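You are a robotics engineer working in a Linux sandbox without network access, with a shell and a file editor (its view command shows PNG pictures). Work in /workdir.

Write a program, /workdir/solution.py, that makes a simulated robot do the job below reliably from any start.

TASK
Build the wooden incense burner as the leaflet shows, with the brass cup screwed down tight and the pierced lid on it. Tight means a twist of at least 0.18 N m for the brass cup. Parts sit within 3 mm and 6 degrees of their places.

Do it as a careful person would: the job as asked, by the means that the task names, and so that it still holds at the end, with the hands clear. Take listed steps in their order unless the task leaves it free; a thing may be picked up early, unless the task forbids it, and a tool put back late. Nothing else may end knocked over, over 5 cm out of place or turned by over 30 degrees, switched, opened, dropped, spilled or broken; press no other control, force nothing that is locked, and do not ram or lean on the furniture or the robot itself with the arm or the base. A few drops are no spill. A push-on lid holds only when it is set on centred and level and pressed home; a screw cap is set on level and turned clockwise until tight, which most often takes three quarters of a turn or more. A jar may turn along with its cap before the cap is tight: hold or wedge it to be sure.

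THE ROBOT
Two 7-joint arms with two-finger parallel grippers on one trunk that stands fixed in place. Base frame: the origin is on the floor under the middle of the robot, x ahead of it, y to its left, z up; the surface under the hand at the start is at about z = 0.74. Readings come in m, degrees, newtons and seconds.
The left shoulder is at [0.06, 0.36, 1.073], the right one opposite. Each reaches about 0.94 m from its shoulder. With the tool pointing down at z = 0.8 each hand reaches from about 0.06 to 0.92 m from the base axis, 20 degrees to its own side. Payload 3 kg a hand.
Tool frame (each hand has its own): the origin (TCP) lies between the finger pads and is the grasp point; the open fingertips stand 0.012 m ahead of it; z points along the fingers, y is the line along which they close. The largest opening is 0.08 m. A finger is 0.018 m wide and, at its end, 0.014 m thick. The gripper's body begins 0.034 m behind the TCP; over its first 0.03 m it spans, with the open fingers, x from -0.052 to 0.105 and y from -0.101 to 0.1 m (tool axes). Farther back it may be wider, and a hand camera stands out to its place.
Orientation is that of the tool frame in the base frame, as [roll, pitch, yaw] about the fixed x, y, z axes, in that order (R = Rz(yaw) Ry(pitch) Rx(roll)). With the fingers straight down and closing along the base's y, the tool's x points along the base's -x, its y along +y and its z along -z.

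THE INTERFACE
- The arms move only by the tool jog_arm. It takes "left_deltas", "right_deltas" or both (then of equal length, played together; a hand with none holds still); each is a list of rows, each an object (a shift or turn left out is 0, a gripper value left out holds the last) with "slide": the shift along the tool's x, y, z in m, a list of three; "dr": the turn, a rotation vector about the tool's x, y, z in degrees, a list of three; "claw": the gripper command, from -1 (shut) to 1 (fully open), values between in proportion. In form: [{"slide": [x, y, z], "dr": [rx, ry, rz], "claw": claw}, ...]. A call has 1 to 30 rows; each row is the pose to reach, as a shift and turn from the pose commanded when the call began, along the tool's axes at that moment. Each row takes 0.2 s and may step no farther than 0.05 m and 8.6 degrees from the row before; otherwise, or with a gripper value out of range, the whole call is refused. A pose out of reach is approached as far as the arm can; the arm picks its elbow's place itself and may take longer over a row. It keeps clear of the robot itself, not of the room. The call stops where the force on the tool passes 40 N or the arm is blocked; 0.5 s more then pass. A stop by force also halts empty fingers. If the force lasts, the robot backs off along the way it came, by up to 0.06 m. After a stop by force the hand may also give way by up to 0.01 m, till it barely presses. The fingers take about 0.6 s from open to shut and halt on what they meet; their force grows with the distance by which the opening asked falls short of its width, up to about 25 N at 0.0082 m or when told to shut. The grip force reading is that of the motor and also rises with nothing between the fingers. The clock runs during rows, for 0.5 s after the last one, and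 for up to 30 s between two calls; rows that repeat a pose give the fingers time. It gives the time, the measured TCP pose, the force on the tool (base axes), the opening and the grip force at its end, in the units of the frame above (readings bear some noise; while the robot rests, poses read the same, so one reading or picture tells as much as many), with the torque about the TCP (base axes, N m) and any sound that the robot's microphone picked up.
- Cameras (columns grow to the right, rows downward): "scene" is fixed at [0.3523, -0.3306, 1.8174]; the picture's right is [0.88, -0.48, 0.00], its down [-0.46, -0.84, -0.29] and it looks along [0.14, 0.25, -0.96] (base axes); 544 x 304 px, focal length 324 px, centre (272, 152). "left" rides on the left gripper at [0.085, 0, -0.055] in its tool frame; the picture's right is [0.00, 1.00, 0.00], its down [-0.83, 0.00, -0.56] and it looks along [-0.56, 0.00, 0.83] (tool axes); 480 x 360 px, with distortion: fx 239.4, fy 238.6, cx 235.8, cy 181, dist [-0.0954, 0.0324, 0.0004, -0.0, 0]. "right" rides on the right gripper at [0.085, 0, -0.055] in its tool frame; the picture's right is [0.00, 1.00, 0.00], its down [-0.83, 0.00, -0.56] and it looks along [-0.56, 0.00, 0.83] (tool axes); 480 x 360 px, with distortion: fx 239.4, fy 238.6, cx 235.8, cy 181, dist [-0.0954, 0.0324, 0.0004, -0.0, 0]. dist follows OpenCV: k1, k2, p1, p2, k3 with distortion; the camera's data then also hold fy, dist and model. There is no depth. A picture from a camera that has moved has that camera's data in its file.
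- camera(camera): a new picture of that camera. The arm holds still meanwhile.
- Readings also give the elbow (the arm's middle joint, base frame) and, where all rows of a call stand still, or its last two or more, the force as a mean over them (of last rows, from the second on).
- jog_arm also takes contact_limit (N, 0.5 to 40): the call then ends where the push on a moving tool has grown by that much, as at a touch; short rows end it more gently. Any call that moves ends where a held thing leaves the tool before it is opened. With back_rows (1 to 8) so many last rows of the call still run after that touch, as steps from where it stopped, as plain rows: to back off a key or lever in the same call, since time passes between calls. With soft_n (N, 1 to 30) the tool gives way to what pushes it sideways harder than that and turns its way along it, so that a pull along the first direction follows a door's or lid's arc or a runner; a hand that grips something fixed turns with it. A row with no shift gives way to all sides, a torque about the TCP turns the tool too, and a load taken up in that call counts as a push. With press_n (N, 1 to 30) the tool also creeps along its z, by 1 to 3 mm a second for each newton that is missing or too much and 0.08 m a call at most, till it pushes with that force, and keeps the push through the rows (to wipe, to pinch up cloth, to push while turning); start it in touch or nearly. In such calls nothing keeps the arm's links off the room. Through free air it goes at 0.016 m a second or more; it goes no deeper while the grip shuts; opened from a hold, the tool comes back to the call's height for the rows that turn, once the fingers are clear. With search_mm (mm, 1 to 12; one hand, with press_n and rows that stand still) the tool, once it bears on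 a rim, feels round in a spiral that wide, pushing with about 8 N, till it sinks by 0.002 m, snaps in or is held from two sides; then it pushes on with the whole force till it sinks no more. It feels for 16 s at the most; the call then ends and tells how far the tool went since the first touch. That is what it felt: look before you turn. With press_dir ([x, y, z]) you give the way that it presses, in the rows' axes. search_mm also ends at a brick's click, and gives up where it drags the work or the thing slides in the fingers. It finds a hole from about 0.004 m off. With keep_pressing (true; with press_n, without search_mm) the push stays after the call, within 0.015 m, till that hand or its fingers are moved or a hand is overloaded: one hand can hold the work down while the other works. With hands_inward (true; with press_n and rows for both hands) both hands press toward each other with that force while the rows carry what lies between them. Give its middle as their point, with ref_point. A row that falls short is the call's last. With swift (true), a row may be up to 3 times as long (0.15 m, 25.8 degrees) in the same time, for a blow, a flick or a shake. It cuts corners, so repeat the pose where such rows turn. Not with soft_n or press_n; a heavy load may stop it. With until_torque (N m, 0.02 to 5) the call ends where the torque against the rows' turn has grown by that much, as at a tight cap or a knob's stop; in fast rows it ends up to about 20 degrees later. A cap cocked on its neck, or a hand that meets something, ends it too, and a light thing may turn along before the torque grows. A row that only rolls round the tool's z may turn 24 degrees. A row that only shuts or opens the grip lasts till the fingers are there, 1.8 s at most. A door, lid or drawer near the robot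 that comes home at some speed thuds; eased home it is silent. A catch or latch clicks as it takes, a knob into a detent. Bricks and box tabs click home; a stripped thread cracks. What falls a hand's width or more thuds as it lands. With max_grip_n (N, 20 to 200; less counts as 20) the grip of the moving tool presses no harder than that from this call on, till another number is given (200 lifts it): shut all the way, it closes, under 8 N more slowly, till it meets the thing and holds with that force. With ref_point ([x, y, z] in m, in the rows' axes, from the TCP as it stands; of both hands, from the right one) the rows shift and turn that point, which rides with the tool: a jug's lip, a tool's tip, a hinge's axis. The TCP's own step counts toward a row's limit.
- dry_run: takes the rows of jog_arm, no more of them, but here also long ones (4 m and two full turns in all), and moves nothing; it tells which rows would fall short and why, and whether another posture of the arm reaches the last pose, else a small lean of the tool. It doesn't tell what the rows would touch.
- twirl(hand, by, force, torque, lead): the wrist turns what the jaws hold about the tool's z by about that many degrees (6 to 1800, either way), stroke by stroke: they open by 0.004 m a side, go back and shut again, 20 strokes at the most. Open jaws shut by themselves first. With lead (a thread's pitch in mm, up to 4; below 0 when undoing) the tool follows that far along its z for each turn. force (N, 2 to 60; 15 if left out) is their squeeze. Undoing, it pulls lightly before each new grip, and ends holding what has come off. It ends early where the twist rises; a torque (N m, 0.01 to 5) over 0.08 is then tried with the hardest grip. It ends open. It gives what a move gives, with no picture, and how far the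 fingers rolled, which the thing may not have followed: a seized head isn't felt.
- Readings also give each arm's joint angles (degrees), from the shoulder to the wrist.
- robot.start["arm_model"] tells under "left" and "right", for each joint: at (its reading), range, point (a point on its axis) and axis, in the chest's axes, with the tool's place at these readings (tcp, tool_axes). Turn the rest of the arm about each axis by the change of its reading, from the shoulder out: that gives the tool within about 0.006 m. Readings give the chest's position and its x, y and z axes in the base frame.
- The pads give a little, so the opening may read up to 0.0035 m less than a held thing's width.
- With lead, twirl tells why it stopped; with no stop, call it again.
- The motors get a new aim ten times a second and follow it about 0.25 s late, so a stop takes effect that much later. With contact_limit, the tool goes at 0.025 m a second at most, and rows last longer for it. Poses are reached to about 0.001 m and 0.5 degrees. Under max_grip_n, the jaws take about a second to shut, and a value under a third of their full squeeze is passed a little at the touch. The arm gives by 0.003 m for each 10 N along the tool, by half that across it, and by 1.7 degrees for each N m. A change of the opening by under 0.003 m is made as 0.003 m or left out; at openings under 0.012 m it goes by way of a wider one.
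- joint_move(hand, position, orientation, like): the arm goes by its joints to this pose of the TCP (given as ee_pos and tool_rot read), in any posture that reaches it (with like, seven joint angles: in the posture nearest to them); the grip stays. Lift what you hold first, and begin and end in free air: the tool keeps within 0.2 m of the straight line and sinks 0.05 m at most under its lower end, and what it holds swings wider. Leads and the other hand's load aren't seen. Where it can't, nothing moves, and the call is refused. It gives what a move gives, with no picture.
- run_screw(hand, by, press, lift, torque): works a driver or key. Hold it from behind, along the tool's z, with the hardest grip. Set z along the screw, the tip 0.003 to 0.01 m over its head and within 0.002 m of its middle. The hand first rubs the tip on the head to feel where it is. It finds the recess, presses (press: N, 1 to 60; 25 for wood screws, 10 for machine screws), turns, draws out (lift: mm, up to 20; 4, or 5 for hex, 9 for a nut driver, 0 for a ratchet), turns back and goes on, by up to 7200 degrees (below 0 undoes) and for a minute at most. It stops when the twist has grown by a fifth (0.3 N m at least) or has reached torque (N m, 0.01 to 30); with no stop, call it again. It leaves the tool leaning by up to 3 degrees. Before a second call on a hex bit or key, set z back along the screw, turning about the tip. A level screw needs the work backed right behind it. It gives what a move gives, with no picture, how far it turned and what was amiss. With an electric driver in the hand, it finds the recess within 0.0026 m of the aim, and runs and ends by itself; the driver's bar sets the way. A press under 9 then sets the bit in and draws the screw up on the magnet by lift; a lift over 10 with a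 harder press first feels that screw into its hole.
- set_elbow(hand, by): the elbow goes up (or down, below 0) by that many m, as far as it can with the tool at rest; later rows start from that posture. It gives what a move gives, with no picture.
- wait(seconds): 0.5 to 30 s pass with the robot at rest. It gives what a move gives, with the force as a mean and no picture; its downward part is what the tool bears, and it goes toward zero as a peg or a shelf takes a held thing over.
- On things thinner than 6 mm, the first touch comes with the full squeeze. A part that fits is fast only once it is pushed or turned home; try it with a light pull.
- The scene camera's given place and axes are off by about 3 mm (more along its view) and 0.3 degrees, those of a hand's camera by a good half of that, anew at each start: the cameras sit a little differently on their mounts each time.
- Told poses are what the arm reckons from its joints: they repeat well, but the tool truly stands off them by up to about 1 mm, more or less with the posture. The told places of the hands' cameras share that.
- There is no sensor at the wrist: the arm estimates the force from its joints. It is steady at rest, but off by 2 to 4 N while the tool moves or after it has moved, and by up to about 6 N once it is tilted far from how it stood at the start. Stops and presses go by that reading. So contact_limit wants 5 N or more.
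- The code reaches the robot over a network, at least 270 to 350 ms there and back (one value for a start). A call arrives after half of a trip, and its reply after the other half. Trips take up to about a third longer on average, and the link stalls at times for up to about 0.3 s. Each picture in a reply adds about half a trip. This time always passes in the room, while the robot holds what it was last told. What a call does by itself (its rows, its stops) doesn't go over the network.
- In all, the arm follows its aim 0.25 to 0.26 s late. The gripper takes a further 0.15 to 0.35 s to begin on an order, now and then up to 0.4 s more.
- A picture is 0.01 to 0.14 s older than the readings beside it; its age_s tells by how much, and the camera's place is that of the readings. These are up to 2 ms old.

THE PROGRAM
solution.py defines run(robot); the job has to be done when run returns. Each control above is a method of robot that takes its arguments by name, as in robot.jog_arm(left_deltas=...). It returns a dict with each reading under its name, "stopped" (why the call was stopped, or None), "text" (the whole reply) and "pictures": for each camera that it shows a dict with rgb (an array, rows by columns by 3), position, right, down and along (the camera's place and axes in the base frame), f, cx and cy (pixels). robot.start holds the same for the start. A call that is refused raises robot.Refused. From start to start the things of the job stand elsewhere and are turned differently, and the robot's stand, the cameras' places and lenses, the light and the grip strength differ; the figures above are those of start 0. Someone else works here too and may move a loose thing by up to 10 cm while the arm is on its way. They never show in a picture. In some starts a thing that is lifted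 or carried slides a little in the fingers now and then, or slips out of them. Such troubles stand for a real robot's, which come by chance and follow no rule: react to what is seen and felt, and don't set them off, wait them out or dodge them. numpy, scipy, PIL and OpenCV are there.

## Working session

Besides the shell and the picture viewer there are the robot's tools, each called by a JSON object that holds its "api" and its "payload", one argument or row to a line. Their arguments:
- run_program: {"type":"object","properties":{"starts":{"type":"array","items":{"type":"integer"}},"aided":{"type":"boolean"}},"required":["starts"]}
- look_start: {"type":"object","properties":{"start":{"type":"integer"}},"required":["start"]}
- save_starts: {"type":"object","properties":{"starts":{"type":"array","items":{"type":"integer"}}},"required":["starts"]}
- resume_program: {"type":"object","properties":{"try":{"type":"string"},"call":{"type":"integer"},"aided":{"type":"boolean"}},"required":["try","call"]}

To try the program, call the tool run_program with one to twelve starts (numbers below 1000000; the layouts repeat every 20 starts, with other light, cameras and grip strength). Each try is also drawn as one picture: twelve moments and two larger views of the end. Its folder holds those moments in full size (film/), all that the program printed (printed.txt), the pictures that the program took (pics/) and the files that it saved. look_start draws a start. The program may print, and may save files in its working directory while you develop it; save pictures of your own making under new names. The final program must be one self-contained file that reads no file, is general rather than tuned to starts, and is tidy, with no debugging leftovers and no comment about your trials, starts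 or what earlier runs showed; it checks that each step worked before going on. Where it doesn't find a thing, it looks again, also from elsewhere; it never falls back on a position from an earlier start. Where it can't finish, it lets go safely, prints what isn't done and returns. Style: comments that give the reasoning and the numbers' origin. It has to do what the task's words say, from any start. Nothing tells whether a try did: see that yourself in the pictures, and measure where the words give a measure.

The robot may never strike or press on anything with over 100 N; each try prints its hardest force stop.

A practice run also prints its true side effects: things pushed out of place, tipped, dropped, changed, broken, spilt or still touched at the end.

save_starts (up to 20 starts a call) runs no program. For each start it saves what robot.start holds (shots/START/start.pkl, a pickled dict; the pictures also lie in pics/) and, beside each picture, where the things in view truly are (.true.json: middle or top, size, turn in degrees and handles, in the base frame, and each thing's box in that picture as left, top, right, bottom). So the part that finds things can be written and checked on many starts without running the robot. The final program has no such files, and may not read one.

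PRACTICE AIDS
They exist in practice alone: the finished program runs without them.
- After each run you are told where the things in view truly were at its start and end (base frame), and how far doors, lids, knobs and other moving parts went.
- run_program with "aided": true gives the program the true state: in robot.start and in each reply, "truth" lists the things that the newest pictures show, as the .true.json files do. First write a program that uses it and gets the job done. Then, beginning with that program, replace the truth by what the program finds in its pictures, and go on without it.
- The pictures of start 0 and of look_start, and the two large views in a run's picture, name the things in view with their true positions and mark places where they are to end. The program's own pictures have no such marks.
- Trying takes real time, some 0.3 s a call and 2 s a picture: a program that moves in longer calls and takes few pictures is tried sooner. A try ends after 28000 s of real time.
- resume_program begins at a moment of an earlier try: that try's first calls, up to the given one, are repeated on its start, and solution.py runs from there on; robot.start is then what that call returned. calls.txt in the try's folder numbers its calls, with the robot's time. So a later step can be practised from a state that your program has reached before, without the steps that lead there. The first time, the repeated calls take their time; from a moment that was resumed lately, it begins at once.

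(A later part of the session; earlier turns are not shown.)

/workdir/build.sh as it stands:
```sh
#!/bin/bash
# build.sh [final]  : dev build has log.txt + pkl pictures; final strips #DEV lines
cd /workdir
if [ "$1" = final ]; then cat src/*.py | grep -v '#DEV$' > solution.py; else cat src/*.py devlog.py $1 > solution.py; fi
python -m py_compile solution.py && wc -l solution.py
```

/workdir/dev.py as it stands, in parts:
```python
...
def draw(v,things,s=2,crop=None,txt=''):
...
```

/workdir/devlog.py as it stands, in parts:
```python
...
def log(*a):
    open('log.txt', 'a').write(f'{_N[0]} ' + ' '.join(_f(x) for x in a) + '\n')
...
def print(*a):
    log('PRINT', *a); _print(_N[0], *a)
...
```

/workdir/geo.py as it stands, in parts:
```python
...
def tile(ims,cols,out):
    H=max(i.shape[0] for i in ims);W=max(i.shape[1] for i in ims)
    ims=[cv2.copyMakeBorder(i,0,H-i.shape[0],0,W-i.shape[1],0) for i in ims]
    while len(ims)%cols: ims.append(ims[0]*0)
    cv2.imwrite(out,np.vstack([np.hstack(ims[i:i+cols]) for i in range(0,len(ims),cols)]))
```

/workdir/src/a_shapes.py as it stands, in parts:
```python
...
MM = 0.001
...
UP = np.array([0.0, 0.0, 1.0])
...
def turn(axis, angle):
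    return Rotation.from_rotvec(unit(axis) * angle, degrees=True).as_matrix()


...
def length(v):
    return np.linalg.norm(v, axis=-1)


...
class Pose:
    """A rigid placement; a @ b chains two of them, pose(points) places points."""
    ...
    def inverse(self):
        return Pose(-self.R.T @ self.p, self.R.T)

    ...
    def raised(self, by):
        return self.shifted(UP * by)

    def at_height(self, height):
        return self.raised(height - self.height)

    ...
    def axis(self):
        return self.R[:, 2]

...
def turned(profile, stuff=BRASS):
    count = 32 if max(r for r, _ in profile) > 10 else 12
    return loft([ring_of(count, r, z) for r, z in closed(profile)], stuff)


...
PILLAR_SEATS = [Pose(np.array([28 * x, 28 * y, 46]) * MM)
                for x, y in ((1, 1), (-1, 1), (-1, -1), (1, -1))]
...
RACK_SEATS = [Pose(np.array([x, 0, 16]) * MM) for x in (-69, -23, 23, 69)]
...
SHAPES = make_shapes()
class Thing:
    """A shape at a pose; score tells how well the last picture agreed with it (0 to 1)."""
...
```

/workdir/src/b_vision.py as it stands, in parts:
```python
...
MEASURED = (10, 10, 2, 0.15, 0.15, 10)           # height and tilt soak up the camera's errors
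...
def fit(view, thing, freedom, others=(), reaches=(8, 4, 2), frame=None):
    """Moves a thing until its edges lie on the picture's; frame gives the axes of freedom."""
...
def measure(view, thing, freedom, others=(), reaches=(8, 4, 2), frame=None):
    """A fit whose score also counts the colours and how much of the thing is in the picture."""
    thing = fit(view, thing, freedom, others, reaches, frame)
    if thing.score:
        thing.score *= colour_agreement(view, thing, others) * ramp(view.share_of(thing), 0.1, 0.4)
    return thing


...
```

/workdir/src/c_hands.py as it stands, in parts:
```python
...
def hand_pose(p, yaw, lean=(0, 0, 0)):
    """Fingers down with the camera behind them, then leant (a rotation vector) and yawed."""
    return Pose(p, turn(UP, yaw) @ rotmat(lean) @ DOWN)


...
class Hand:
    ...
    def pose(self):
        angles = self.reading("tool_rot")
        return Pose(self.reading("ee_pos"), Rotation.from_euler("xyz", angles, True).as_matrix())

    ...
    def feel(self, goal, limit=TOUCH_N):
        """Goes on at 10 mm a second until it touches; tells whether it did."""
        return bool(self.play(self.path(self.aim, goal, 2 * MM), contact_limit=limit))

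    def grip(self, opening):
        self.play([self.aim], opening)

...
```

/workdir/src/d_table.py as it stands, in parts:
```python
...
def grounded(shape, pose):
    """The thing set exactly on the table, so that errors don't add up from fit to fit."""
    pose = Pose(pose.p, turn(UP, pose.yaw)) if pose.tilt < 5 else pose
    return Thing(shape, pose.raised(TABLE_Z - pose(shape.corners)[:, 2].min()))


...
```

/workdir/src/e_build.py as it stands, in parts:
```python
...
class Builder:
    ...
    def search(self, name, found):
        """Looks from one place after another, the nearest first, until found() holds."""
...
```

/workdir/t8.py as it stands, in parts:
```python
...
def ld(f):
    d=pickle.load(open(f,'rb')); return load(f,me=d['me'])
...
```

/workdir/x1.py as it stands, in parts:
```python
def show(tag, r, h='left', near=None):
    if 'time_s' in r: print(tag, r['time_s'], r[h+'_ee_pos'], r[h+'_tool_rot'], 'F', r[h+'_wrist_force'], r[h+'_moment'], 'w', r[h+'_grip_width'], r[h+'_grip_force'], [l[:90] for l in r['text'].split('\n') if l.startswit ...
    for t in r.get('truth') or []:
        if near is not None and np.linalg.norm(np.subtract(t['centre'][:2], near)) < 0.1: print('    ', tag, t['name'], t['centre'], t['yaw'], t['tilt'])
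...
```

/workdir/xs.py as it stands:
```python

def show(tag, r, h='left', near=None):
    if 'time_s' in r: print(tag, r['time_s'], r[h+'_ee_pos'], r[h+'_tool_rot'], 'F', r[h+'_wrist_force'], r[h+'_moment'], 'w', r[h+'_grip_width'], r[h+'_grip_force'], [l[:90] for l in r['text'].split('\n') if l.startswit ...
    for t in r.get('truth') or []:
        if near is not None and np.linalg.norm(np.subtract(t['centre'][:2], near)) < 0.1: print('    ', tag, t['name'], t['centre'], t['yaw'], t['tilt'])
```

{"api": "resume_program", "payload": {
  "try": "018_start46",
  "call": 31,
  "aided": true
}}

```text
start 46: the program ran to its end; ended at 118 s after 73 calls; force stops 0; side effects: none; picture: runs/023_start46/film.png
truly, at the start (base frame, m): burner foot middle [0.489, 0.129, 0.806], turned 159.0 degrees; brass pillar middle [0.643, 0.403, 0.791], turned -91.0 degrees; brass pillar middle [0.642, 0.357, 0.791], turned -91.0 degrees; brass pillar middle [0.641, 0.311, 0.791], turned -91.0 degrees; brass pillar middle [0.64, 0.265, 0.791], turned -91.0 degrees; burner crown middle [0.578, -0.109, 0.77], turned 136.0 degrees; pierced lid middle [0.434, -0.281, 0.766], turned 33.0 degrees; brass cup middle [0.753, -0.148, 0.766], turned -170.0 degrees; pillar rack middle [0.642, 0.334, 0.753], turned -91.0 degrees; leaflet middle [0.869, 0.149, 0.873], turned -104.0 degrees
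truly, at the end (base frame, m): burner foot middle [0.482, 0.132, 0.806], turned 157.0 degrees; brass pillar middle [0.643, 0.403, 0.791], turned -91.0 degrees; brass pillar middle [0.642, 0.357, 0.791], turned -91.0 degrees; brass pillar middle [0.641, 0.311, 0.791], turned -91.0 degrees; brass pillar middle [0.567, 0.062, 0.749], turned 12.0 degrees; burner crown middle [0.578, -0.109, 0.77], turned 136.0 degrees; pierced lid middle [0.434, -0.281, 0.766], turned 33.0 degrees; brass cup middle [0.753, -0.148, 0.766], turned -170.0 degrees; pillar rack middle [0.642, 0.334, 0.753], turned -91.0 degrees; leaflet middle [0.869, 0.149, 0.873], turned -104.0 degrees
.8415] [-179.7, -3.0, 136.8] F [0.8, -0.1, 0.7] [-0.1, 0.06, 0.28] w 0.0 25.5 []
0      cam burner foot [0.482, 0.132, 0.806] 157.0 0
0      cam brass pillar [0.567, 0.062, 0.749] 12.0 90
0 open 98.0 [0.5082, 0.0899, 0.8414] [-179.7, -3.0, 136.7] F [0.6, 0.4, 0.4] [-0.14, 0.06, 0.3] w 0.027 0.1 []
0      cam burner foot [0.482, 0.132, 0.806] 157.0 0
0      cam brass pillar [0.567, 0.062, 0.749] 12.0 90
0 back 99.7 [0.5059, 0.0916, 0.842] [180.0, -0.1, 136.7] F [0.5, -0.3, 0.1] [-0.07, 0.02, 0.24] w 0.027 0.1 []
0 grip 101.2 [0.5058, 0.0915, 0.8419] [180.0, -0.2, 136.7] F [0.5, -0.3, 0.2] [-0.08, 0.02, 0.22] w 0.0 25.9 []
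0 t-3 102.2 [0.5045, 0.0938, 0.8416] [-179.7, 2.7, 136.7] F [2.4, 0.2, -0.1] [-0.05, 0.14, 0.07] w 0.0 25.5 []
0      cam burner foot [0.482, 0.132, 0.806] 157.0 0
0      cam brass pillar [0.567, 0.062, 0.749] 12.0 90
0 open 104.1 [0.5044, 0.0934, 0.8411] [-179.7, 2.6, 136.7] F [1.9, 0.1, 0.3] [-0.05, 0.13, 0.12] w 0.027 0.0 []
0      cam burner foot [0.482, 0.132, 0.806] 157.0 0
0      cam brass pillar [0.567, 0.062, 0.749] 12.0 90
0 back 105.7 [0.5061, 0.0912, 0.8414] [180.0, -0.3, 136.7] F [2.3, -0.6, -0.5] [0.09, 0.23, 0.22] w 0.027 0.0 []
0 grip 107.1 [0.5064, 0.0917, 0.8417] [-179.9, -0.2, 136.7] F [2.6, -0.4, 0.0] [0.12, 0.23, 0.2] w 0.0 25.4 []
0 t4 108.2 [0.5088, 0.0894, 0.8415] [-179.6, -4.3, 136.7] F [1.5, -0.4, -0.2] [0.03, 0.24, 0.28] w 0.0 26.0 []
0      cam burner foot [0.482, 0.132, 0.806] 157.0 0
0      cam brass pillar [0.567, 0.062, 0.749] 12.0 90
0 open 110.3 [0.5088, 0.0891, 0.8417] [-179.6, -4.2, 136.7] F [1.8, -0.7, -0.2] [0.05, 0.28, 0.27] w 0.027 0.0 []
0      cam burner foot [0.482, 0.132, 0.806] 157.0 0
0      cam brass pillar [0.567, 0.062, 0.749] 12.0 90
0 back 111.9 [0.5066, 0.0914, 0.8416] [-180.0, 0.0, 136.7] F [1.7, -0.1, 0.1] [-0.02, -0.05, 0.25] w 0.027 0.0 []
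0 grip 113.3 [0.5066, 0.0916, 0.8414] [-180.0, -0.1, 136.7] F [1.7, -0.1, 0.0] [0.01, -0.04, 0.24] w 0.0 25.7 []
0 t-4 114.4 [0.5032, 0.094, 0.8411] [-179.9, 4.0, 136.7] F [2.0, 0.7, 0.3] [0.0, 0.07, 0.23] w 0.0 25.5 []
0      cam burner foot [0.482, 0.132, 0.806] 157.0 0
0      cam brass pillar [0.567, 0.062, 0.749] 12.0 90
0 open 116.6 [0.5036, 0.0938, 0.8412] [-179.9, 4.0, 136.7] F [2.2, 0.8, 0.4] [-0.03, 0.1, 0.22] w 0.027 0.0 []
0      cam burner foot [0.482, 0.132, 0.806] 157.0 0
0      cam brass pillar [0.567, 0.062, 0.749] 12.0 90
0 back 118.2 [0.5063, 0.092, 0.8415] [-179.6, 0.1, 136.7] F [0.5, 0.6, 0.4] [-0.11, -0.03, 0.16] w 0.027 0.2 []
```

```bash
cd /workdir && grep -v "burner foot" runs/023_start46/printed.txt | head -44 | cut -c1-140
```

```text
0 up 46.9 [0.5041, 0.0936, 0.8414] [-179.8, 3.5, 136.7] F [3.9, -1.0, 0.2] [-0.02, 0.06, 0.19] w 0.0156 33.2 []
0 untilt 48.0 [0.5063, 0.0921, 0.8412] [-179.6, -0.2, 136.7] F [1.2, 0.7, -0.4] [-0.02, -0.03, 0.19] w 0.0156 33.3 []
0      cam brass pillar [0.505, 0.093, 0.822] -92.0 1
0 open 49.8 [0.5062, 0.0919, 0.8415] [-179.6, -0.1, 136.7] F [0.9, 0.3, 0.0] [0.02, -0.03, 0.17] w 0.0266 0.0 []
0      cam brass pillar [0.505, 0.093, 0.821] -92.0 0
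0 grip 51.8 [0.5062, 0.092, 0.8414] [-179.6, -0.1, 136.7] F [0.9, 0.3, 0.1] [0.03, -0.03, 0.17] w 0.0156 32.7 []
0 t1 52.8 [0.5071, 0.0907, 0.8415] [-179.9, -1.1, 136.7] F [0.8, 0.0, 0.8] [-0.02, -0.07, 0.25] w 0.0156 33.1 []
0      cam brass pillar [0.505, 0.092, 0.821] -92.0 1
0 open 54.7 [0.5071, 0.0907, 0.8415] [-179.9, -1.2, 136.7] F [0.7, -0.1, 0.5] [-0.01, -0.08, 0.27] w 0.0266 0.1 []
0      cam brass pillar [0.505, 0.093, 0.821] -92.0 0
0 back 56.3 [0.5059, 0.0916, 0.842] [-179.6, 0.0, 136.7] F [1.2, 0.3, 0.9] [0.0, -0.04, 0.26] w 0.0266 0.1 []
0 grip 57.8 [0.5058, 0.0917, 0.8419] [-179.6, -0.1, 136.7] F [0.8, 0.3, 0.9] [-0.01, -0.07, 0.24] w 0.0156 33.1 []
0 t-1 58.8 [0.5056, 0.0918, 0.842] [-179.8, 0.9, 136.7] F [1.4, 0.1, 0.8] [-0.01, 0.1, 0.24] w 0.0156 33.1 []
0      cam brass pillar [0.505, 0.093, 0.821] -92.0 1
0 open 60.7 [0.5056, 0.0918, 0.842] [-179.8, 0.9, 136.7] F [1.6, 0.0, 0.7] [0.01, 0.08, 0.24] w 0.0266 0.0 []
0      cam brass pillar [0.505, 0.093, 0.821] -92.0 0
0 back 62.2 [0.5056, 0.0917, 0.842] [-179.6, -0.1, 136.7] F [0.9, 0.1, 0.5] [-0.06, 0.08, 0.2] w 0.0266 0.1 []
0 grip 63.5 [0.5057, 0.0916, 0.842] [-179.6, -0.1, 136.7] F [1.2, -0.1, 0.4] [-0.05, 0.1, 0.2] w 0.0156 32.8 []
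0 s0.001 64.5 [0.5056, 0.0927, 0.8418] [-179.5, 0.0, 136.7] F [1.0, -0.3, 0.6] [-0.11, 0.08, 0.22] w 0.0156 32.7 []
0      cam brass pillar [0.505, 0.093, 0.821] -92.0 1
0 open 66.5 [0.5057, 0.0923, 0.8418] [-179.6, -0.1, 136.7] F [1.4, 0.3, 0.5] [-0.1, 0.06, 0.23] w 0.0266 0.0 []
0      cam brass pillar [0.505, 0.093, 0.821] -92.0 0
0 grip 68.4 [0.5057, 0.0922, 0.8418] [-179.6, -0.1, 136.7] F [1.3, 0.4, 0.9] [-0.15, 0.07, 0.22] w 0.0156 32.9 []
0 s-0.001 69.5 [0.506, 0.0916, 0.8417] [-179.6, -0.2, 136.7] F [1.1, 0.9, 1.5] [-0.14, 0.17, 0.24] w 0.0156 33.2 []
0      cam brass pillar [0.506, 0.093, 0.821] -91.0 1
0 open 71.2 [0.5061, 0.0915, 0.8417] [-179.5, -0.2, 136.7] F [2.2, 0.4, 0.6] [-0.15, 0.16, 0.24] w 0.0266 0.0 []
0      cam brass pillar [0.506, 0.093, 0.821] -91.0 0
0 grip 73.2 [0.506, 0.0914, 0.8417] [-179.5, -0.2, 136.7] F [1.7, 0.0, 0.8] [-0.14, 0.13, 0.23] w 0.0155 33.8 []
0 t2 74.2 [0.5075, 0.0901, 0.8418] [-179.9, -2.0, 136.8] F [0.3, 0.2, 0.9] [-0.24, 0.06, 0.25] w 0.0155 33.2 []
0      cam brass pillar [0.506, 0.092, 0.821] -91.0 2
0 open 76.0 [0.5075, 0.0902, 0.8418] [-179.9, -2.0, 136.8] F [1.0, 0.7, -0.1] [-0.19, -0.01, 0.26] w 0.0265 0.0 []
0      cam brass pillar [0.506, 0.093, 0.821] -91.0 0
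0 back 77.6 [0.506, 0.0915, 0.8417] [-179.7, -0.2, 136.8] F [0.6, 0.2, 0.5] [-0.12, 0.03, 0.27] w 0.0265 0.1 []
0 grip 79.0 [0.5062, 0.0915, 0.8417] [-179.7, -0.2, 136.8] F [0.6, 0.1, 0.2] [-0.13, 0.04, 0.27] w 0.0156 33.0 []
0 t-2 80.0 [0.5045, 0.0928, 0.842] [-179.7, 1.9, 136.7] F [0.5, -0.1, -0.1] [-0.03, -0.03, 0.23] w 0.0155 33.1 []
0      cam brass pillar [0.504, 0.094, 0.821] -90.0 2
0 open 82.1 [0.5048, 0.0931, 0.8419] [-179.6, 1.8, 136.7] F [1.1, 0.2, -0.3] [-0.07, 0.01, 0.2] w 0.0265 0.0 []
0      cam brass pillar [0.565, 0.061, 0.749] 12.0 90
0 back 83.6 [0.5066, 0.0919, 0.8418] [-179.7, -0.3, 136.7] F [0.9, -0.4, -0.2] [-0.06, 0.01, 0.26] w 0.0265 0.0 []
0 grip 84.9 [0.506, 0.092, 0.8421] [-179.7, -0.2, 136.7] F [1.4, -0.4, -0.4] [0.0, 0.03, 0.26] w 0.0 26.0 []
0 s0.002 86.0 [0.5053, 0.0927, 0.8421] [-179.7, -0.2, 136.7] F [1.5, -0.4, -0.2] [-0.01, 0.01, 0.28] w 0.0 26.0 []
0      cam brass pillar [0.567, 0.062, 0.749] 12.0 90
0 open 87.9 [0.5052, 0.0927, 0.8416] [-179.7, -0.2, 136.7] F [2.4, -1.0, -0.4] [0.02, 0.19, 0.33] w 0.027 0.1 []
0      cam brass pillar [0.567, 0.062, 0.749] 12.0 90
```

```bash
cd /workdir/runs
grep -n "table" 018_start51/log.txt | sed -E 's/(burner|crown|cup|lid)\([^)]*\)s[0-9.]+/\1*/g' | cut -c1-150 | sed -n 1,24p; grep PRINT 018_start51/log.txt; echo; grep -v "held\|table" 018_start52/log.txt | tail -12 | cut -c1-200; tail -4 018_start52/calls.txt; echo; grep -B4 -A4 "^222" 018_start55/log.txt | cut -c1-220
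```

```text
1:3 table None burner* crown* cup* racked []
2:5 table None burner* crown* rack(721.4 263.3 739.3 y-266.2 t0.0)s0.47 cup racked [0.61, 0.66, 0.64]
3:7 table None burner crown* rack cup lid* racked [0.61, 0.66, 0.64]
5:11 table rack burner* rack(720.0 262.4 739.2 y-265.7 t0.1)s0.93 crown cup lid racked [0.78, 0.75, 0.79, 0.83]
10:21 table burner rack(721.7 263.3 737.5 y-265.7 t0.2)s0.94 burner* crown* cup lid racked [0.76, 0.48]
13:24 table burner rack(721.5 262.2 738.1 y-265.6 t0.1)s0.95 burner* crown* cup lid racked [0.76]
16:27 table burner rack burner* crown* cup lid* racked [0.76]
19:30 table burner rack(721.0 262.1 738.5 y-265.4 t0.1)s0.95 burner* crown* cup lid racked [0.75]
23:33 table burner rack burner* crown* cup lid racked [0.75]
31:44 table rack rack(720.2 262.6 739.4 y-265.6 t0.1)s0.94 burner* crown cup lid racked [0.73, 0.8, 0.84]
36:54 table burner rack burner* crown* cup lid racked [0.8, 0.84]
46:67 table rack rack(720.1 262.2 739.0 y-265.7 t0.1)s0.93 burner* crown cup lid racked [0.7, 0.75]
51:77 table burner rack(721.6 261.9 737.6 y-265.5 t0.1)s0.97 burner* crown* cup lid racked []
58:87 table None rack crown* burner* lid* cup racked []
59:90 table None rack burner* crown* lid cup racked []
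60:92 table None rack crown* burner lid cup racked []
61:94 table None rack crown* burner lid cup racked []
62:96 table None rack crown burner lid cup* racked []
63:98 table None rack crown* burner* lid cup* racked []
64:101 table None rack burner* crown lid cup racked []
65:103 table None rack burner crown lid cup racked []
66:105 table None rack burner* crown lid cup racked []
68:108 table None rack burner crown lid cup racked []
69:110 table None rack burner crown lid cup racked []
30 PRINT Trying again: the burner isn't where it was.
105 PRINT Trying again: the pillar is nowhere to be seen.
125 PRINT Trying again: the pillar is nowhere to be seen.
145 PRINT Trying again: the pillar is nowhere to be seen.
165 PRINT Trying again: the pillar is nowhere to be seen.
167 PRINT Not done: pillar put on, crown put on, cup put on, cup screwed tight, lid put on.

205 tw 36 0.19 (532.8 80.0 907.5 y60.0 t0.4) [-1.9, -1.2, 8.5]
206 tw 37 -0.1 (532.8 80.1 907.4 y29.8 t0.5) [-2.2, -3.5, 9.8]
207 tw 38 0.17 (532.8 80.3 907.0 y-0.0 t0.4) [-3.3, -1.4, 9.1]
208 tw 39 -0.02 (532.9 80.3 906.9 y-29.8 t0.4) [0.3, 1.0, 9.3]
213 tw 40 0.08 (532.7 80.5 907.8 y-180.2 t0.1) [-2.2, 0.5, 9.6]
214 tw 41 0.05 (532.7 80.6 907.7 y-209.9 t0.1) [-1.1, 0.0, 7.9]
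215 tw 42 0.19 (532.9 80.7 907.6 y-240.0 t0.1) [0.2, 0.8, 9.9]
216 tw 43 0.01 (533.0 80.7 907.5 y89.9 t0.1) [-0.3, -0.1, 10.3]
217 tw 44 -0.04 (533.1 80.6 907.5 y60.1 t0.1) [-0.2, 1.3, 7.1]
218 tw 45 0.11 (533.3 80.5 907.4 y30.1 t0.1) [-1.0, 0.8, 10.9]
219 tw 46 0.1 (533.4 80.3 907.3 y0.1 t0.1) [-0.5, 1.6, 8.6]
220 tw 47 0.29 (533.3 80.1 906.6 y-29.3 t0.2) [2.4, -0.2, 5.3]
219 379.8 s jog_arm
220 381.4 s jog_arm
221 383.1 s jog_arm
222 388.1 s jog_arm

217 tw 26 -0.07 (665.2 -47.4 906.6 y44.2 t0.2) [-2.2, -1.5, 8.1]
218 tw 27 -0.04 (665.3 -47.6 906.5 y14.3 t0.2) [-3.4, 0.3, 9.1]
219 tw 28 0.1 (665.3 -47.8 906.4 y-16.0 t0.2) [0.1, -1.4, 8.3]
220 tw 29 -0.13 (665.2 -48.2 906.5 y-45.7 t0.3) [-1.5, -1.1, 8.9]
222   >> jog_arm stopped in row 20 (right hand): the force on the tool passed its limit at 40 N (the readings are from after the stop); the commanded pose is now the m
222 PRINT Trying again: the right hand didn't get through (stopped in row 20 (right hand): the force on the tool passed its limit at 40 N (the readings are from after the stop); the commanded pose is now the measured one
226 table burner rack burner(668.8 -48.6 740.5 y71.2 t0.1)s0.65 lid(520.7 -407.8 738.7 y14.8 t0.0)s0.83 racked []
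228 table burner rack(466.2 103.4 737.9 y-245.6 t0.1)s0.77 burner(668.7 -48.3 740.4 y71.2 t0.1)s0.66 lid racked []
231 tw 0 -0.05 (668.8 -48.4 907.1 y-196.1 t0.2) [-3.5, -0.4, 10.3]
232 tw 1 0.01 (668.7 -48.6 907.0 y-226.0 t0.3) [-3.5, -0.7, 9.8]
```

```bash
cd /workdir && cat xs.py - > x1.py <<'E'
def run(robot):
    N=(.5,.1)
    def go(tag, cam=True, **k):
        r = robot.jog_arm(**k); show(tag, r)
        if cam: show('cam', robot.camera(camera='left'), near=N)
        return r
    show('start', robot.start, near=N)
    h = Hand.__new__(Hand); h.robot, h.name, h.reply, h.side = robot, 'left', robot.start, 1
    h.shoulder = np.array([.06,.36,1.073]); h.aim, h.samples = h.pose, 1
    N=(.42,.27)
    h.go(hand_pose([*N, h.pose.p[2]], -43)); show('moved', h.reply); show('cam', robot.camera(camera='left'), near=N)
    h.go(hand_pose([*N, .74+.09], -43)); show('low', h.reply); show('cam', robot.camera(camera='left'), near=N)
    h.feel(hand_pose([*N, .74+.076], -43), 8); show('down', h.reply); show('cam', robot.camera(camera='left'), near=N)
    h.grip(.03); show('open', h.reply); show('cam', robot.camera(camera='left'), near=N)
    robot.wait(seconds=5); show('cam', robot.camera(camera='left'), near=N)
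E
./build.sh x1.py
```

```text
1304 solution.py
```

{"api": "resume_program", "payload": {
  "try": "018_start46",
  "call": 67,
  "aided": true
}}

```text
start 46: the program crashed; ended at 100 s after 3 calls; force stops 0; side effects: none; picture: runs/024_start46/film.png
truly, at the start (base frame, m): burner foot middle [0.489, 0.129, 0.806], turned 159.0 degrees; brass pillar middle [0.643, 0.403, 0.791], turned -91.0 degrees; brass pillar middle [0.642, 0.357, 0.791], turned -91.0 degrees; brass pillar middle [0.641, 0.311, 0.791], turned -91.0 degrees; brass pillar middle [0.64, 0.265, 0.791], turned -91.0 degrees; burner crown middle [0.578, -0.109, 0.77], turned 136.0 degrees; pierced lid middle [0.434, -0.281, 0.766], turned 33.0 degrees; brass cup middle [0.753, -0.148, 0.766], turned -170.0 degrees; pillar rack middle [0.642, 0.334, 0.753], turned -91.0 degrees; leaflet middle [0.869, 0.149, 0.873], turned -104.0 degrees
truly, at the end (base frame, m): burner foot middle [0.486, 0.131, 0.806], turned 160.0 degrees; brass pillar middle [0.643, 0.403, 0.791], turned -91.0 degrees; brass pillar middle [0.642, 0.357, 0.791], turned -91.0 degrees; brass pillar middle [0.381, 0.303, 0.749], turned -125.0 degrees; brass pillar middle [0.81, -0.105, 0.749], turned 60.0 degrees; burner crown middle [0.578, -0.109, 0.77], turned 136.0 degrees; pierced lid middle [0.434, -0.281, 0.766], turned 33.0 degrees; brass cup middle [0.754, -0.149, 0.766], turned -171.0 degrees; pillar rack middle [0.642, 0.334, 0.753], turned -91.0 degrees
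0 start 96.8 [0.5034, 0.0947, 0.9714] [-179.9, 0.6, 137.3] F [1.0, 0.5, -1.0] [-0.04, 0.04, 0.28] w 0.0157 32.9 []
0      start burner foot [0.486, 0.131, 0.806] 160.0 0
0      start brass pillar [0.502, 0.096, 0.952] -97.0 1
0 moved 98.8 [0.4196, 0.2697, 0.9719] [179.8, 0.1, 137.0] F [1.7, -1.2, 0.3] [-0.06, 0.03, 0.19] w 0.0164 0.0 []
0      cam brass pillar [0.37, 0.311, 0.763] -145.0 124
Traceback (most recent call last):
  File "solution.py", line 1301, in run
    h.go(hand_pose([*N, .74+.09], -43)); show('low', h.reply); show('cam', robot.camera(camera='left'), near=N)
    ~~~~^^^^^^^^^^^^^^^^^^^^^^^^^^^^^^^
  File "solution.py", line 706, in go
    raise Setback(f"the {self.name} hand didn't get through ({stopped or 'out of reach'})")
<run_path>.Setback: the left hand didn't get through (stopped in row 1 (left hand): the held thing left the tool; the commanded pose is now the measured one)
```

```bash
cd /workdir
cat >> xs.py <<'E'
def bare_hand(robot, name='left'):
    h = Hand.__new__(Hand); h.robot, h.name, h.reply, h.side = robot, name, robot.start, 1 if name=='left' else -1
    h.shoulder = np.array([.06,.36*h.side,1.073]); h.aim, h.samples = h.pose, 1
    return h
E
cat xs.py - > x1.py <<'E'
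def run(robot):
    h = bare_hand(robot)
    N=(.42,.27)
    def s(tag): show(tag, h.reply); show('cam', robot.camera(camera='left'), near=N)
    h.go(hand_pose([*N, h.pose.p[2]], -43))
    h.go(hand_pose([*N, .74+.065], -43))
    h.feel(hand_pose([*N, .74+.055], -43), 8); s('down')
    h.grip(.03); s('open')
    for tilt, up in ((0,.001),(0,.003),(2,0),(-2,0.001),(3.5,0),(0,.01),(0,.04)):
        h.go(hand_pose([*N, .74+.056], -43)); h.grip(0)
        if h.width < .01: return
        h.go(hand_pose([*N, .74+.06+up], -43, (0,tilt,0))); h.go(hand_pose([*N, .74+.056+up], -43, (0,tilt,0)))
        h.grip(.03); robot.wait(seconds=1); show(f'{tilt} {up}', robot.camera(camera='left'), near=N)
        h.grip(0); h.go(hand_pose([*N, .74+.06], -43)); h.go(hand_pose([*N, .74+.056], -43)); h.grip(.03)
E
./build.sh x1.py
```

```text
1307 solution.py
```

{"api": "resume_program", "payload": {
  "try": "018_start46",
  "call": 19,
  "aided": true
}}

```text
start 46: the program crashed; ended at 104 s after 60 calls; force stops 0; side effects: none; picture: runs/025_start46/film.png
truly, at the start (base frame, m): burner foot middle [0.489, 0.129, 0.806], turned 159.0 degrees; brass pillar middle [0.643, 0.403, 0.791], turned -91.0 degrees; brass pillar middle [0.642, 0.357, 0.791], turned -91.0 degrees; brass pillar middle [0.641, 0.311, 0.791], turned -91.0 degrees; brass pillar middle [0.64, 0.265, 0.791], turned -91.0 degrees; burner crown middle [0.578, -0.109, 0.77], turned 136.0 degrees; pierced lid middle [0.434, -0.281, 0.766], turned 33.0 degrees; brass cup middle [0.753, -0.148, 0.766], turned -170.0 degrees; pillar rack middle [0.642, 0.334, 0.753], turned -91.0 degrees; leaflet middle [0.869, 0.149, 0.873], turned -104.0 degrees
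truly, at the end (base frame, m): burner foot middle [0.489, 0.129, 0.806], turned 159.0 degrees; brass pillar middle [0.643, 0.403, 0.791], turned -91.0 degrees; brass pillar middle [0.642, 0.357, 0.791], turned -91.0 degrees; brass pillar middle [0.641, 0.311, 0.791], turned -91.0 degrees; brass pillar middle [0.393, 0.295, 0.749], turned -133.0 degrees; burner crown middle [0.578, -0.109, 0.77], turned 136.0 degrees; pierced lid middle [0.434, -0.281, 0.766], turned 33.0 degrees; brass cup middle [0.753, -0.148, 0.766], turned -170.0 degrees; pillar rack middle [0.642, 0.334, 0.753], turned -91.0 degrees
0 down 35.3 [0.4195, 0.2704, 0.7958] [179.9, -0.1, 137.1] F [2.7, -1.0, -1.0] [0.14, 0.2, 0.2] w 0.0155 32.9 []
0      cam brass pillar [0.418, 0.272, 0.776] -93.0 1
0 open 37.4 [0.4195, 0.2705, 0.7959] [179.9, -0.1, 137.1] F [2.7, -1.0, -0.2] [0.13, 0.2, 0.2] w 0.0295 0.0 []
0      cam brass pillar [0.418, 0.272, 0.775] -93.0 1
0      0 0.001 brass pillar [0.417, 0.273, 0.775] -93.0 0
0      0 0.003 brass pillar [0.417, 0.273, 0.775] -92.0 0
0      2 0 brass pillar [0.416, 0.275, 0.775] -91.0 0
0      -2 0.001 brass pillar [0.417, 0.273, 0.775] -91.0 0
0      3.5 0 brass pillar [0.414, 0.276, 0.775] -91.0 1
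Traceback (most recent call last):
  File "solution.py", line 1307, in run
    h.grip(0); h.go(hand_pose([*N, .74+.06], -43)); h.go(hand_pose([*N, .74+.056], -43)); h.grip(.03)
                                                    ~~~~^^^^^^^^^^^^^^^^^^^^^^^^^^^^^^^^
  File "solution.py", line 706, in go
    raise Setback(f"the {self.name} hand didn't get through ({stopped or 'out of reach'})")
<run_path>.Setback: the left hand didn't get through (stopped in row 1 (left hand): the held thing left the tool; the commanded pose is now the measured one)
```

```bash
cd /workdir; cat dev.py t8.py | head -70
```

```text
import glob,pickle,json,os,time,sys
exec(''.join(open(f).read() for f in sorted(glob.glob('/workdir/src/*.py'))))
from geo import tile
log=lambda *a:None
def toolpose(l,h): return Pose(l[h+'_ee_pos'],Rotation.from_euler('xyz',l[h+'_tool_rot'],degrees=True).as_matrix())
def load(f,cal=True,me=None):
    d=pickle.load(open(f,'rb')); h=d.get('cam') or ('right' if '003_' in f or 'side' in f else 'left')
    a=(d['pic'],toolpose(d['last'],h),d['last'][h+'_grip_width'])
    if me is None: me=mount_error(View(*a)) if cal else np.zeros(3)
    v=View(*a,me); v.me=me; v.h=h; v.truth=d['truth']; return v
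def loadstart(s,h,cal=True):
    d=pickle.load(open(f'shots/{s}/start.pkl','rb'))
    if h=='scene': v=View(d['pictures'][h])
    else:
        a=(d['pictures'][h],toolpose(d,h),d[h+'_grip_width'])
        me=mount_error(View(*a)) if cal else np.zeros(3)
        v=View(*a,me); v.me=me
    v.truth=json.load(open(f'shots/{s}/pics/000_{h}.true.json'))['things']; return v
def truthings(truth):
    o=[]
    for t in truth:
        n=t['name'].split()[-1]
        if n in SHAPES and t['tilt']<5:
            th=Thing(SHAPES['bare rack' if n=='rack' else n],Pose(np.array(t['centre'])-UP*t['size'][2]/2,turn(UP,t['yaw']))); th.name=n
            if abs(th.pose.height)<0.0012: th.pose=th.pose.at_height(0)
            o.append(th)
    return o
def draw(v,things,s=2,crop=None,txt=''):
    im=(255*(v.rgb[:,:,::-1]/255)**0.7).astype(np.uint8); im=cv2.resize(im,None,fx=s,fy=s,interpolation=cv2.INTER_CUBIC)
    for i,t in enumerate(things):
        p,n=v.outline(t,[o for o in things if o is not t],2.0)
        for u in v.project(p): cv2.circle(im,tuple(int(x) for x in ((u+.5)*s-.5).round()),0 if s<3 else 1,[(255,255,0),(255,0,255),(0,255,255)][i%3],-1)
    cs,_=cv2.findContours(cv2.resize(1-v.free,None,fx=s,fy=s),0,1); cv2.drawContours(im,cs,-1,(0,0,255),1)
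    if crop:
        c=(v.project(things[0].middle)*s).astype(int); c=np.clip(c,crop,np.array(im.shape[1::-1])-crop); im=im[c[1]-crop:c[1]+crop,c[0]-crop:c[0]+crop]
    im=np.ascontiguousarray(im[::-1,::-1] if v.tool is not None else im); cv2.putText(im,txt,(4,14),0,0.45,(255,255,255))
    return im
np.set_printoptions(precision=2,suppress=True,linewidth=160)
from dev import *
def ld(f):
    d=pickle.load(open(f,'rb')); return load(f,me=d['me'])
def burner(n):
    sh=SHAPES['foot']
    for s in PILLAR_SEATS: sh=sh+SHAPES['pillar'].placed(s)
    for m in ['crown','cup','lid'][:n]: sh=sh+SHAPES[m].placed(SEATS[m])
    return sh
if __name__=='__main__':
  ims=[]
  for f in('131r','133r'):
    v=ld(f'runs/014_start21/{f}.pkl'); print(v.me*1000)
    B=Thing(burner(1),Pose([.652,.0585,.74],turn(UP,19.3))); h=measure_held(v,SHAPES['cup'],Pose([0,0,.044],DOWN),[B]); B=measure(v,B,MEASURED,[h],WIDE)
    ims.append(draw(v,[h,B],2))
  tile(ims,2,'v/a.png')
```

```bash
cd /workdir && export OMP_NUM_THREADS=1 OPENBLAS_NUM_THREADS=1 && cat > t10.py <<'E'
from t8 import *
import re
def P(s):
    m=re.match(r'\((\S+) (\S+) (\S+) y(\S+) t',s); x,y,z,yaw=map(float,m.groups()); return Pose(np.array([x,y,z])*MM,turn(UP,yaw))
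def closes():
  for d in sorted(glob.glob('runs/01[78]_start*')):
    rack=None
    for l in open(d+'/log.txt'):
        m=re.search(r'table rack.* rack(\([^)]*\))',l)
        if m: rack=P(m.group(1))
        m=re.match(r'(\d+) close pillar (\([^)]*\))',l)
        if m: yield glob.glob(f'{d}/{int(m.group(1)):03d}?.pkl')[0],rack,P(m.group(2))
if __name__=='__main__':
  R=[];ims=[]
  for f,rack,pil in closes():
    v=ld(f)
    r=measure(v,grounded(SHAPES['rack'],rack),MEASURED,[],(8,4,2))
    seat=min((r.pose@s for s in RACK_SEATS),key=lambda p:length(p.p-pil.p))
    old=min((rack@s for s in RACK_SEATS),key=lambda p:length(p.p-pil.p))
    blk=Thing(SHAPES['bare rack'],r.pose)
    a=fit(v,Thing(SHAPES['pillar'],seat),(5,5,.01,.01,.01,.01),[blk],(8,4,2,2))
    b=fit(v,Thing(SHAPES['pillar'],Pose(seat.p).at_height(.016)),(5,5,.01,.01,.01,.01),[blk],(8,4,2,2))
    c=fit(v,Thing(SHAPES['pillar'],seat),(5,5,5,.01,.01,.01),[blk],(8,4,2,2))
    T=lambda p:(p@v.tool.R)/MM
    R.append([r.score,r.pose.height/MM,*T(a.pose.p-seat.p)[:2],*T(b.pose.p-seat.p)[:2],*T(c.pose.p-seat.p),*T(b.pose.p-old.p)[:2],*T(pil.p-b.pose.p)[:2],a.score])
    if len(R)%8==1: ims.append(draw(v,[a],5,200,f[9:]))
  R=np.array(R);print('score rz | tied xy | table xy | free xyz | table-hover xy | logged-table | s');print(R.mean(0));print(R.std(0));print(R.min(0));print(R.max(0))
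  tile(ims[:6],3,'v/a.png')
E
python t10.py
```

```text
score rz | tied xy | table xy | free xyz | table-hover xy | logged-table | s
[ 0.87 -0.51 -1.46 -0.06 -0.63 -0.08 -0.81 -0.05 -0.67 -0.76  0.09 -0.12 -0.1   0.71]
[0.07 0.56 0.49 0.23 0.44 0.22 0.92 0.23 1.03 0.48 0.34 0.81 0.13 0.05]
[ 0.7  -1.96 -4.6  -0.54 -1.62 -0.62 -3.   -0.54 -2.3  -2.25 -0.74 -2.43 -0.28  0.57]
[ 0.95  0.59 -0.88  0.54  0.5   0.37  0.57  0.51  1.84  0.51  0.69  1.4   0.33  0.79]
```

View /workdir/v/a.png

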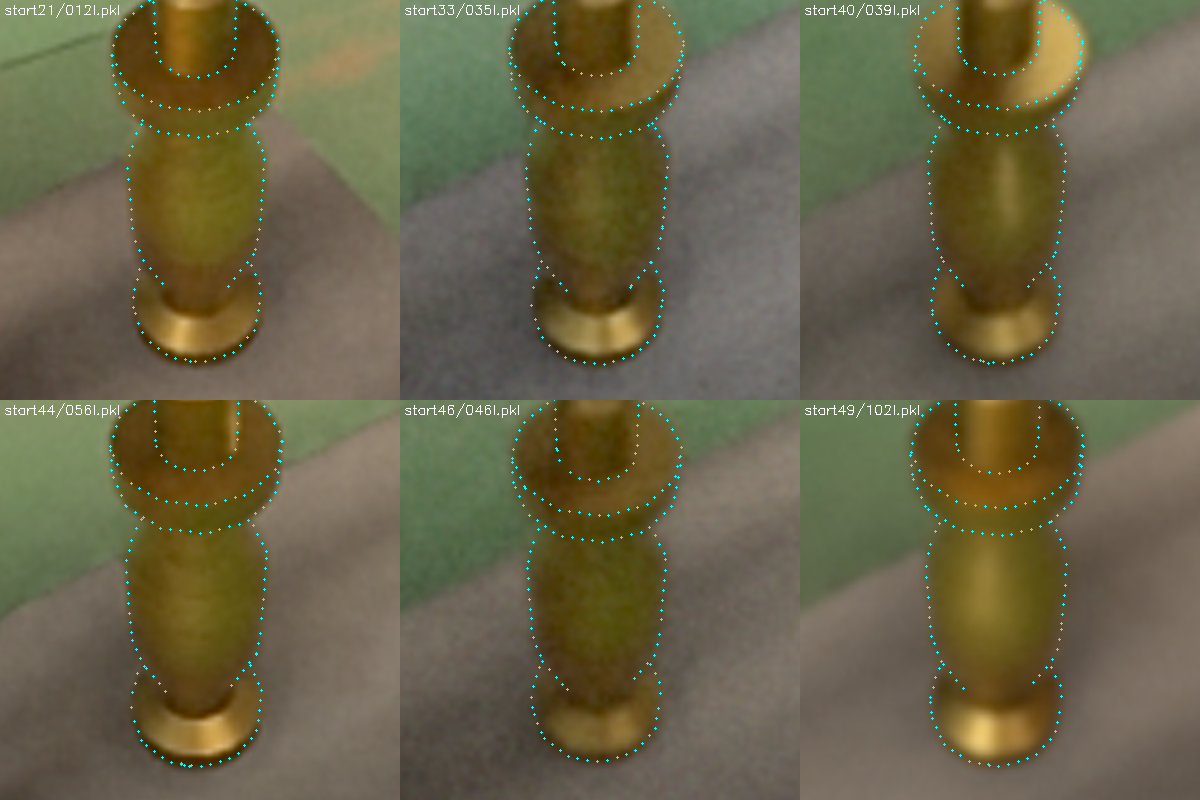

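```bash
cd /workdir && export OMP_NUM_THREADS=1 OPENBLAS_NUM_THREADS=1 && cat > t11.py <<'E'
from t10 import *
D=[]
for f,rack,pil in list(closes())[::2]:
    v=ld(f); r=measure(v,grounded(SHAPES['rack'],rack),MEASURED,[],(8,4,2))
    seat=min((r.pose@s for s in RACK_SEATS),key=lambda p:length(p.p-pil.p)); old=min((rack@s for s in RACK_SEATS),key=lambda p:length(p.p-pil.p))
    D.append((v,Thing(SHAPES['bare rack'],r.pose),seat,old))
def mk(c,neck,th):
    h=[(3,0),(4,1.8),(4,10),(8.5,10),(8.5,10+c),(4.5,neck),(7.8,28)]
    s=turned(h+[(r,70-z) for r,z in h[::-1]])
    s.sharp=(s.sides[:,0]*s.sides[:,1]).sum(1)<th; return s
for c,neck,th in ((4,18.4,.45),(4,18.4,.8),(3.5,18.4,.8),(3,18.4,.82),(3,17,.8),(2.5,17,.8),(4.5,19,.8)):
    s=mk(c,neck,th);R=[]
    for v,blk,seat,old in D:
        a=fit(v,Thing(s,seat),(5,5,.01,.01,.01,.01),[blk],(8,4,2,2))
        b=fit(v,Thing(s,Pose(seat.p).at_height(.016)),(5,5,.01,.01,.01,.01),[blk],(8,4,2,2))
        t=fit(v,b,(5,5,5,5,5,.01),[blk],(2,2))
        T=lambda p:(p@v.tool.R)/MM
        R.append([T(a.pose.p-seat.p)[0],T(b.pose.p-old.p)[0],np.degrees(t.pose.axis@v.tool.R[:,0]),t.pose.height/MM-16,a.score*100])
    R=np.array(R);print(c,neck,th,np.median(R,0),R.std(0))
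E
python t11.py
```

```text
4 18.4 0.45 [-1.41 -0.76 -0.16 -0.22 72.5 ] [0.2  0.41 0.55 0.71 5.01]
4 18.4 0.8 [-1.29 -0.71 -0.59  0.02 66.54] [0.2  0.42 0.41 0.68 4.81]
3.5 18.4 0.8 [-1.22 -0.71 -0.2   0.26 67.41] [0.18 0.41 0.42 0.72 5.27]
3 18.4 0.82 [-1.22 -0.73  0.13  0.38 66.3 ] [0.17 0.41 0.36 0.67 4.72]
3 17 0.8 [-1.2  -0.68 -0.06  0.34 69.33] [0.17 0.4  0.33 0.66 4.57]
2.5 17 0.8 [-1.25 -0.73  0.1   0.33 67.36] [0.19 0.41 0.29 0.67 4.29]
4.5 19 0.8 [-1.43 -0.72 -0.87 -0.26 64.57] [0.25 0.43 0.5  0.72 4.46]
```

```bash
cd /workdir && export OMP_NUM_THREADS=1 OPENBLAS_NUM_THREADS=1 && cat > t12.py <<'E'
from t10 import *
def mk(c,neck,th,b=28):
    h=[(3,0),(4,1.8),(4,10),(8.5,10),(8.5,10+c),(4.5,neck),(7.8,b)]
    s=turned(h+[(r,70-z) for r,z in h[::-1]])
    s.sharp=(s.sides[:,0]*s.sides[:,1]).sum(1)<th; return s
D=[]
for d in sorted(glob.glob('runs/01[78]_start*')):
    F=lambda n:glob.glob(f'{d}/{int(n):03d}?.pkl')[0]
    cmp=[]
    for l in open(d+'/log.txt'):
        m=re.search(r'table rack.* rack(\([^)]*\))',l)
        if m: rack=P(m.group(1))
        m=re.match(r'(\d+) close pillar (\([^)]*\))',l)
        if m: close=(F(m.group(1)),rack,P(m.group(2)))
        m=re.match(r'(\d+) compare',l)
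        if m: cmp.append(F(m.group(1)))
        m=re.match(r'(\d+) sits pillar (\([^)]*\))s\S+ (\([^)]*\))s(\S+)',l)
        if m and float(m.group(4))>.4: D.append((close,cmp[-2],cmp[-1],F(m.group(1)),P(m.group(2)),P(m.group(3))))
E=[]
for close,f0,f1,f2,b,p in D:
    vs=[ld(f) for f in(f0,f1,f2)]; Bs=[measure(v,grounded(SHAPES['foot'],b),MEASURED,[Thing(SHAPES['pillar'],p)],(4,2,2)) for v in vs]
    seat=min(PILLAR_SEATS,key=lambda s:length((b@s).p-p.p)); E.append((ld(close[0]),close[1],close[2],vs,Bs,seat))
FZ=(3,3,.01,.01,.01,.01)
for a in((4,18.4,.45),(3,17,.8),(3,17,.8,26)):
    s=mk(*a);R=[]
    for vc,rack,pil,vs,Bs,seat in E:
        c=fit(vc,Thing(s,Pose(pil.p).at_height(.016)),FZ,[Thing(SHAPES['bare rack'],rack)],(8,4,2,2))
        r=[]
        for v,B in zip(vs[1:],Bs[1:]):
            g=B.pose@seat; t=fit(v,Thing(s,g),FZ,[B],(4,2,2)); u=fit(v,t,(5,5,.01,5,5,.01),[B],(2,2))
            r+=[*(((t.pose.p-g.p)@v.tool.R)/MM)[:2],np.degrees(u.pose.axis@v.tool.R[:,0]),t.score*100,B.pose.height/MM]
            if v is vs[1]: r+=[(v.tool.inverse()@t.pose).p[2]/MM]
        R.append(r)
    R=np.array(R);print(a,'held: x y tilt s Bz gripz| free: x y tilt s Bz\n',np.median(R,0),'\n',R.std(0))
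E
python t12.py
```

```text
(4, 18.4, 0.45) held: x y tilt s Bz gripz| free: x y tilt s Bz
 [-1.05 -0.12 -1.31 65.54  0.21 55.4  -0.54 -0.17 -0.53 69.7   0.2 ] 
 [0.71 0.32 3.48 9.11 0.32 1.01 0.65 0.31 3.96 8.89 0.51]
(3, 17, 0.8) held: x y tilt s Bz gripz| free: x y tilt s Bz
 [-0.93 -0.12 -1.32 58.88  0.21 55.39 -0.38 -0.16 -0.69 70.45  0.2 ] 
 [0.55 0.32 3.28 8.4  0.32 1.   0.46 0.31 3.66 8.58 0.51]
(3, 17, 0.8, 26) held: x y tilt s Bz gripz| free: x y tilt s Bz
 [-0.94 -0.14 -1.32 57.3   0.21 55.39 -0.39 -0.15 -0.66 70.06  0.2 ] 
 [0.57 0.34 3.28 8.13 0.32 1.   0.47 0.31 3.64 8.39 0.51]
```

```bash
cd /workdir/runs && for d in 017_start* 018_start{40,44,45,47,49,55}; do echo "$d: $(grep 'sits crown' $d/log.txt | tail -1 | cut -d' ' -f4-7) $(grep 'sits cup' $d/log.txt | tail -1 | cut -d' ' -f4-7) | $(grep ' tw ' $d/log.txt | tail -5 | cut -d' ' -f3,4 | tr '\n' ';') $(grep 'sits lid' $d/log.txt | tail -1 | sed 's/.*off//')"; done; grep -h -A2 "push" 018_start*/log.txt 017*/log.txt | grep -A1 "held lid" | grep off | sed 's/.*off//' | tr '\n' ' '; grep -h "held lid\|held cup\|held crown" 01[78]*/log.txt | awk '{print $3, $NF}' | sort | uniq -c | awk '{printf "%s:%s%s ", $2,$3,$1}' | fold -w 200
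```

```text
017_start21:   | 44 0.04;45 0.04;46 -0.13;47 -0.05;48 0.37; 
017_start28:   |  
017_start33:   | 44 0.1;45 -0.06;46 0.05;47 0.1;48 0.51; 
017_start39:   | 44 0.19;45 0.23;46 0.21;47 0.21;48 0.53; 
018_start40: (531.2 -96.4 739.6 y-267.3 (534.2 -93.3 740.1 y89.3 | 43 -0.02;44 0.01;45 0.12;46 0.22;47 0.48;  [ 0.4 -0.4  0.3]
018_start44: (627.8 71.1 739.8 y21.1 (629.0 75.1 740.0 y6.8 | 43 0.06;44 -0.05;45 0.02;46 -0.09;47 0.51;  [ 0.8 -1.   0.1]
018_start45: (520.6 32.6 739.7 y62.3 (523.6 32.1 740.1 y57.6 | 43 0.07;44 0.18;45 0.06;46 0.11;47 0.37;  [0.4 0.9 0.2]
018_start47: (531.0 45.4 740.0 y2.8 (531.1 53.2 740.3 y-3.1 | 43 -0.13;44 0.01;45 0.04;46 0.01;47 0.63;  [0.6 1.  0.1]
018_start49: (384.1 -57.9 739.7 y-15.3 (384.5 -56.6 739.6 y-11.6 | 43 -0.02;44 -0.09;45 0.1;46 0.02;47 0.37;  [ 0.1  0.  -0.1]
018_start55: (663.6 -49.9 740.6 y64.4 (671.1 -46.3 740.7 y31.1 | 12 -0.11;13 0.07;14 0.01;15 -0.01;16 0.44;  [0.  0.5 0.8]
 [ 0.9 -0.5  0. ]  [ 1.  -1.5 -0.1]  [0.7 1.5 0.2]  [0.8 1.7 0. ]  [ 0.4  0.5 -0.1]  [-0.3  1.1  0.1]  [ 0.8  1.7 -0.2] crown:t21.1)1 crown:t21.2)4 crown:t21.3)9 crown:t21.4)14 crown:t21.5)6 crown:t21.6)4 crown:t21.9)2 crown:t22.0)1 crown:t22.1)1 cup:t0.0)2 cup:t0.1)11 cup:t0.2)12 cup:t0.3)1 cup:t0.4)2 cup:t0.5)1 cup:t
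21.5)1 cup:t21.9)2 cup:t22.0)1 cup:t22.1)3 cup:t22.2)1 cup:t22.3)2 lid:t0.0)1 lid:t0.1)3 lid:t0.2)7 lid:t0.3)2 lid:t0.4)4 lid:t0.5)5 lid:t0.6)2 lid:t0.7)1 lid:t0.9)1 lid:t1.0)1 lid:t1.1)1 lid:t1.6)1 
```

```bash
cd /workdir && tail -8 runs/018_start45/log.txt | cut -c1-160; ls runs/018_start45/*.pkl | tail -2; cat xs.py - > x1.py <<'E'
def run(robot):
    n = 'right'
    h = bare_hand(robot, n)
    N=tuple(h.pose.p[:2])
    def s(tag):
        show(tag, h.reply, n); print([(t['name'],t['centre'],t['foot_top_z']) for t in robot.camera(camera=n)['truth'] if 'lid' in t['name']])
    s('start')
    h.grip(0)
    h.feel(h.aim.raised(-0.04), 30); s('press')
    h.go(h.aim.raised(0.03)); s('up')
E
./build.sh x1.py
```

```text
262 compare (523.2 30.8 739.7 y57.5 t0.1)s0.79 off [-0.8  0.2 12.9]
264 held lid (523.8 31.7 918.2 y79.9 t0.0)s0.76 (0.6 -0.0 42.7 y-0.4 t0.6)
264 compare (523.3 31.3 739.6 y57.5 t0.1)s0.80 off [ 0.3  0.1 12.5]
265 push [-1.6, -3.3, 10.0] None
266 held lid (524.1 33.1 905.9 y79.8 t1.2)s0.70 (-1.2 0.2 43.0 y-0.3 t1.6)
266 compare (523.5 31.1 739.7 y57.5 t0.2)s0.81 off [0.7 1.5 0.2]
269 sits lid (523.3 30.8 739.7 y57.5 t0.2)s0.84 (523.8 32.1 905.9 y57.5 t0.3)s0.76 off [0.4 0.9 0.2]
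270 PRINT The incense burner is built.
runs/018_start45/266r.pkl
runs/018_start45/269r.pkl
1303 solution.py
```

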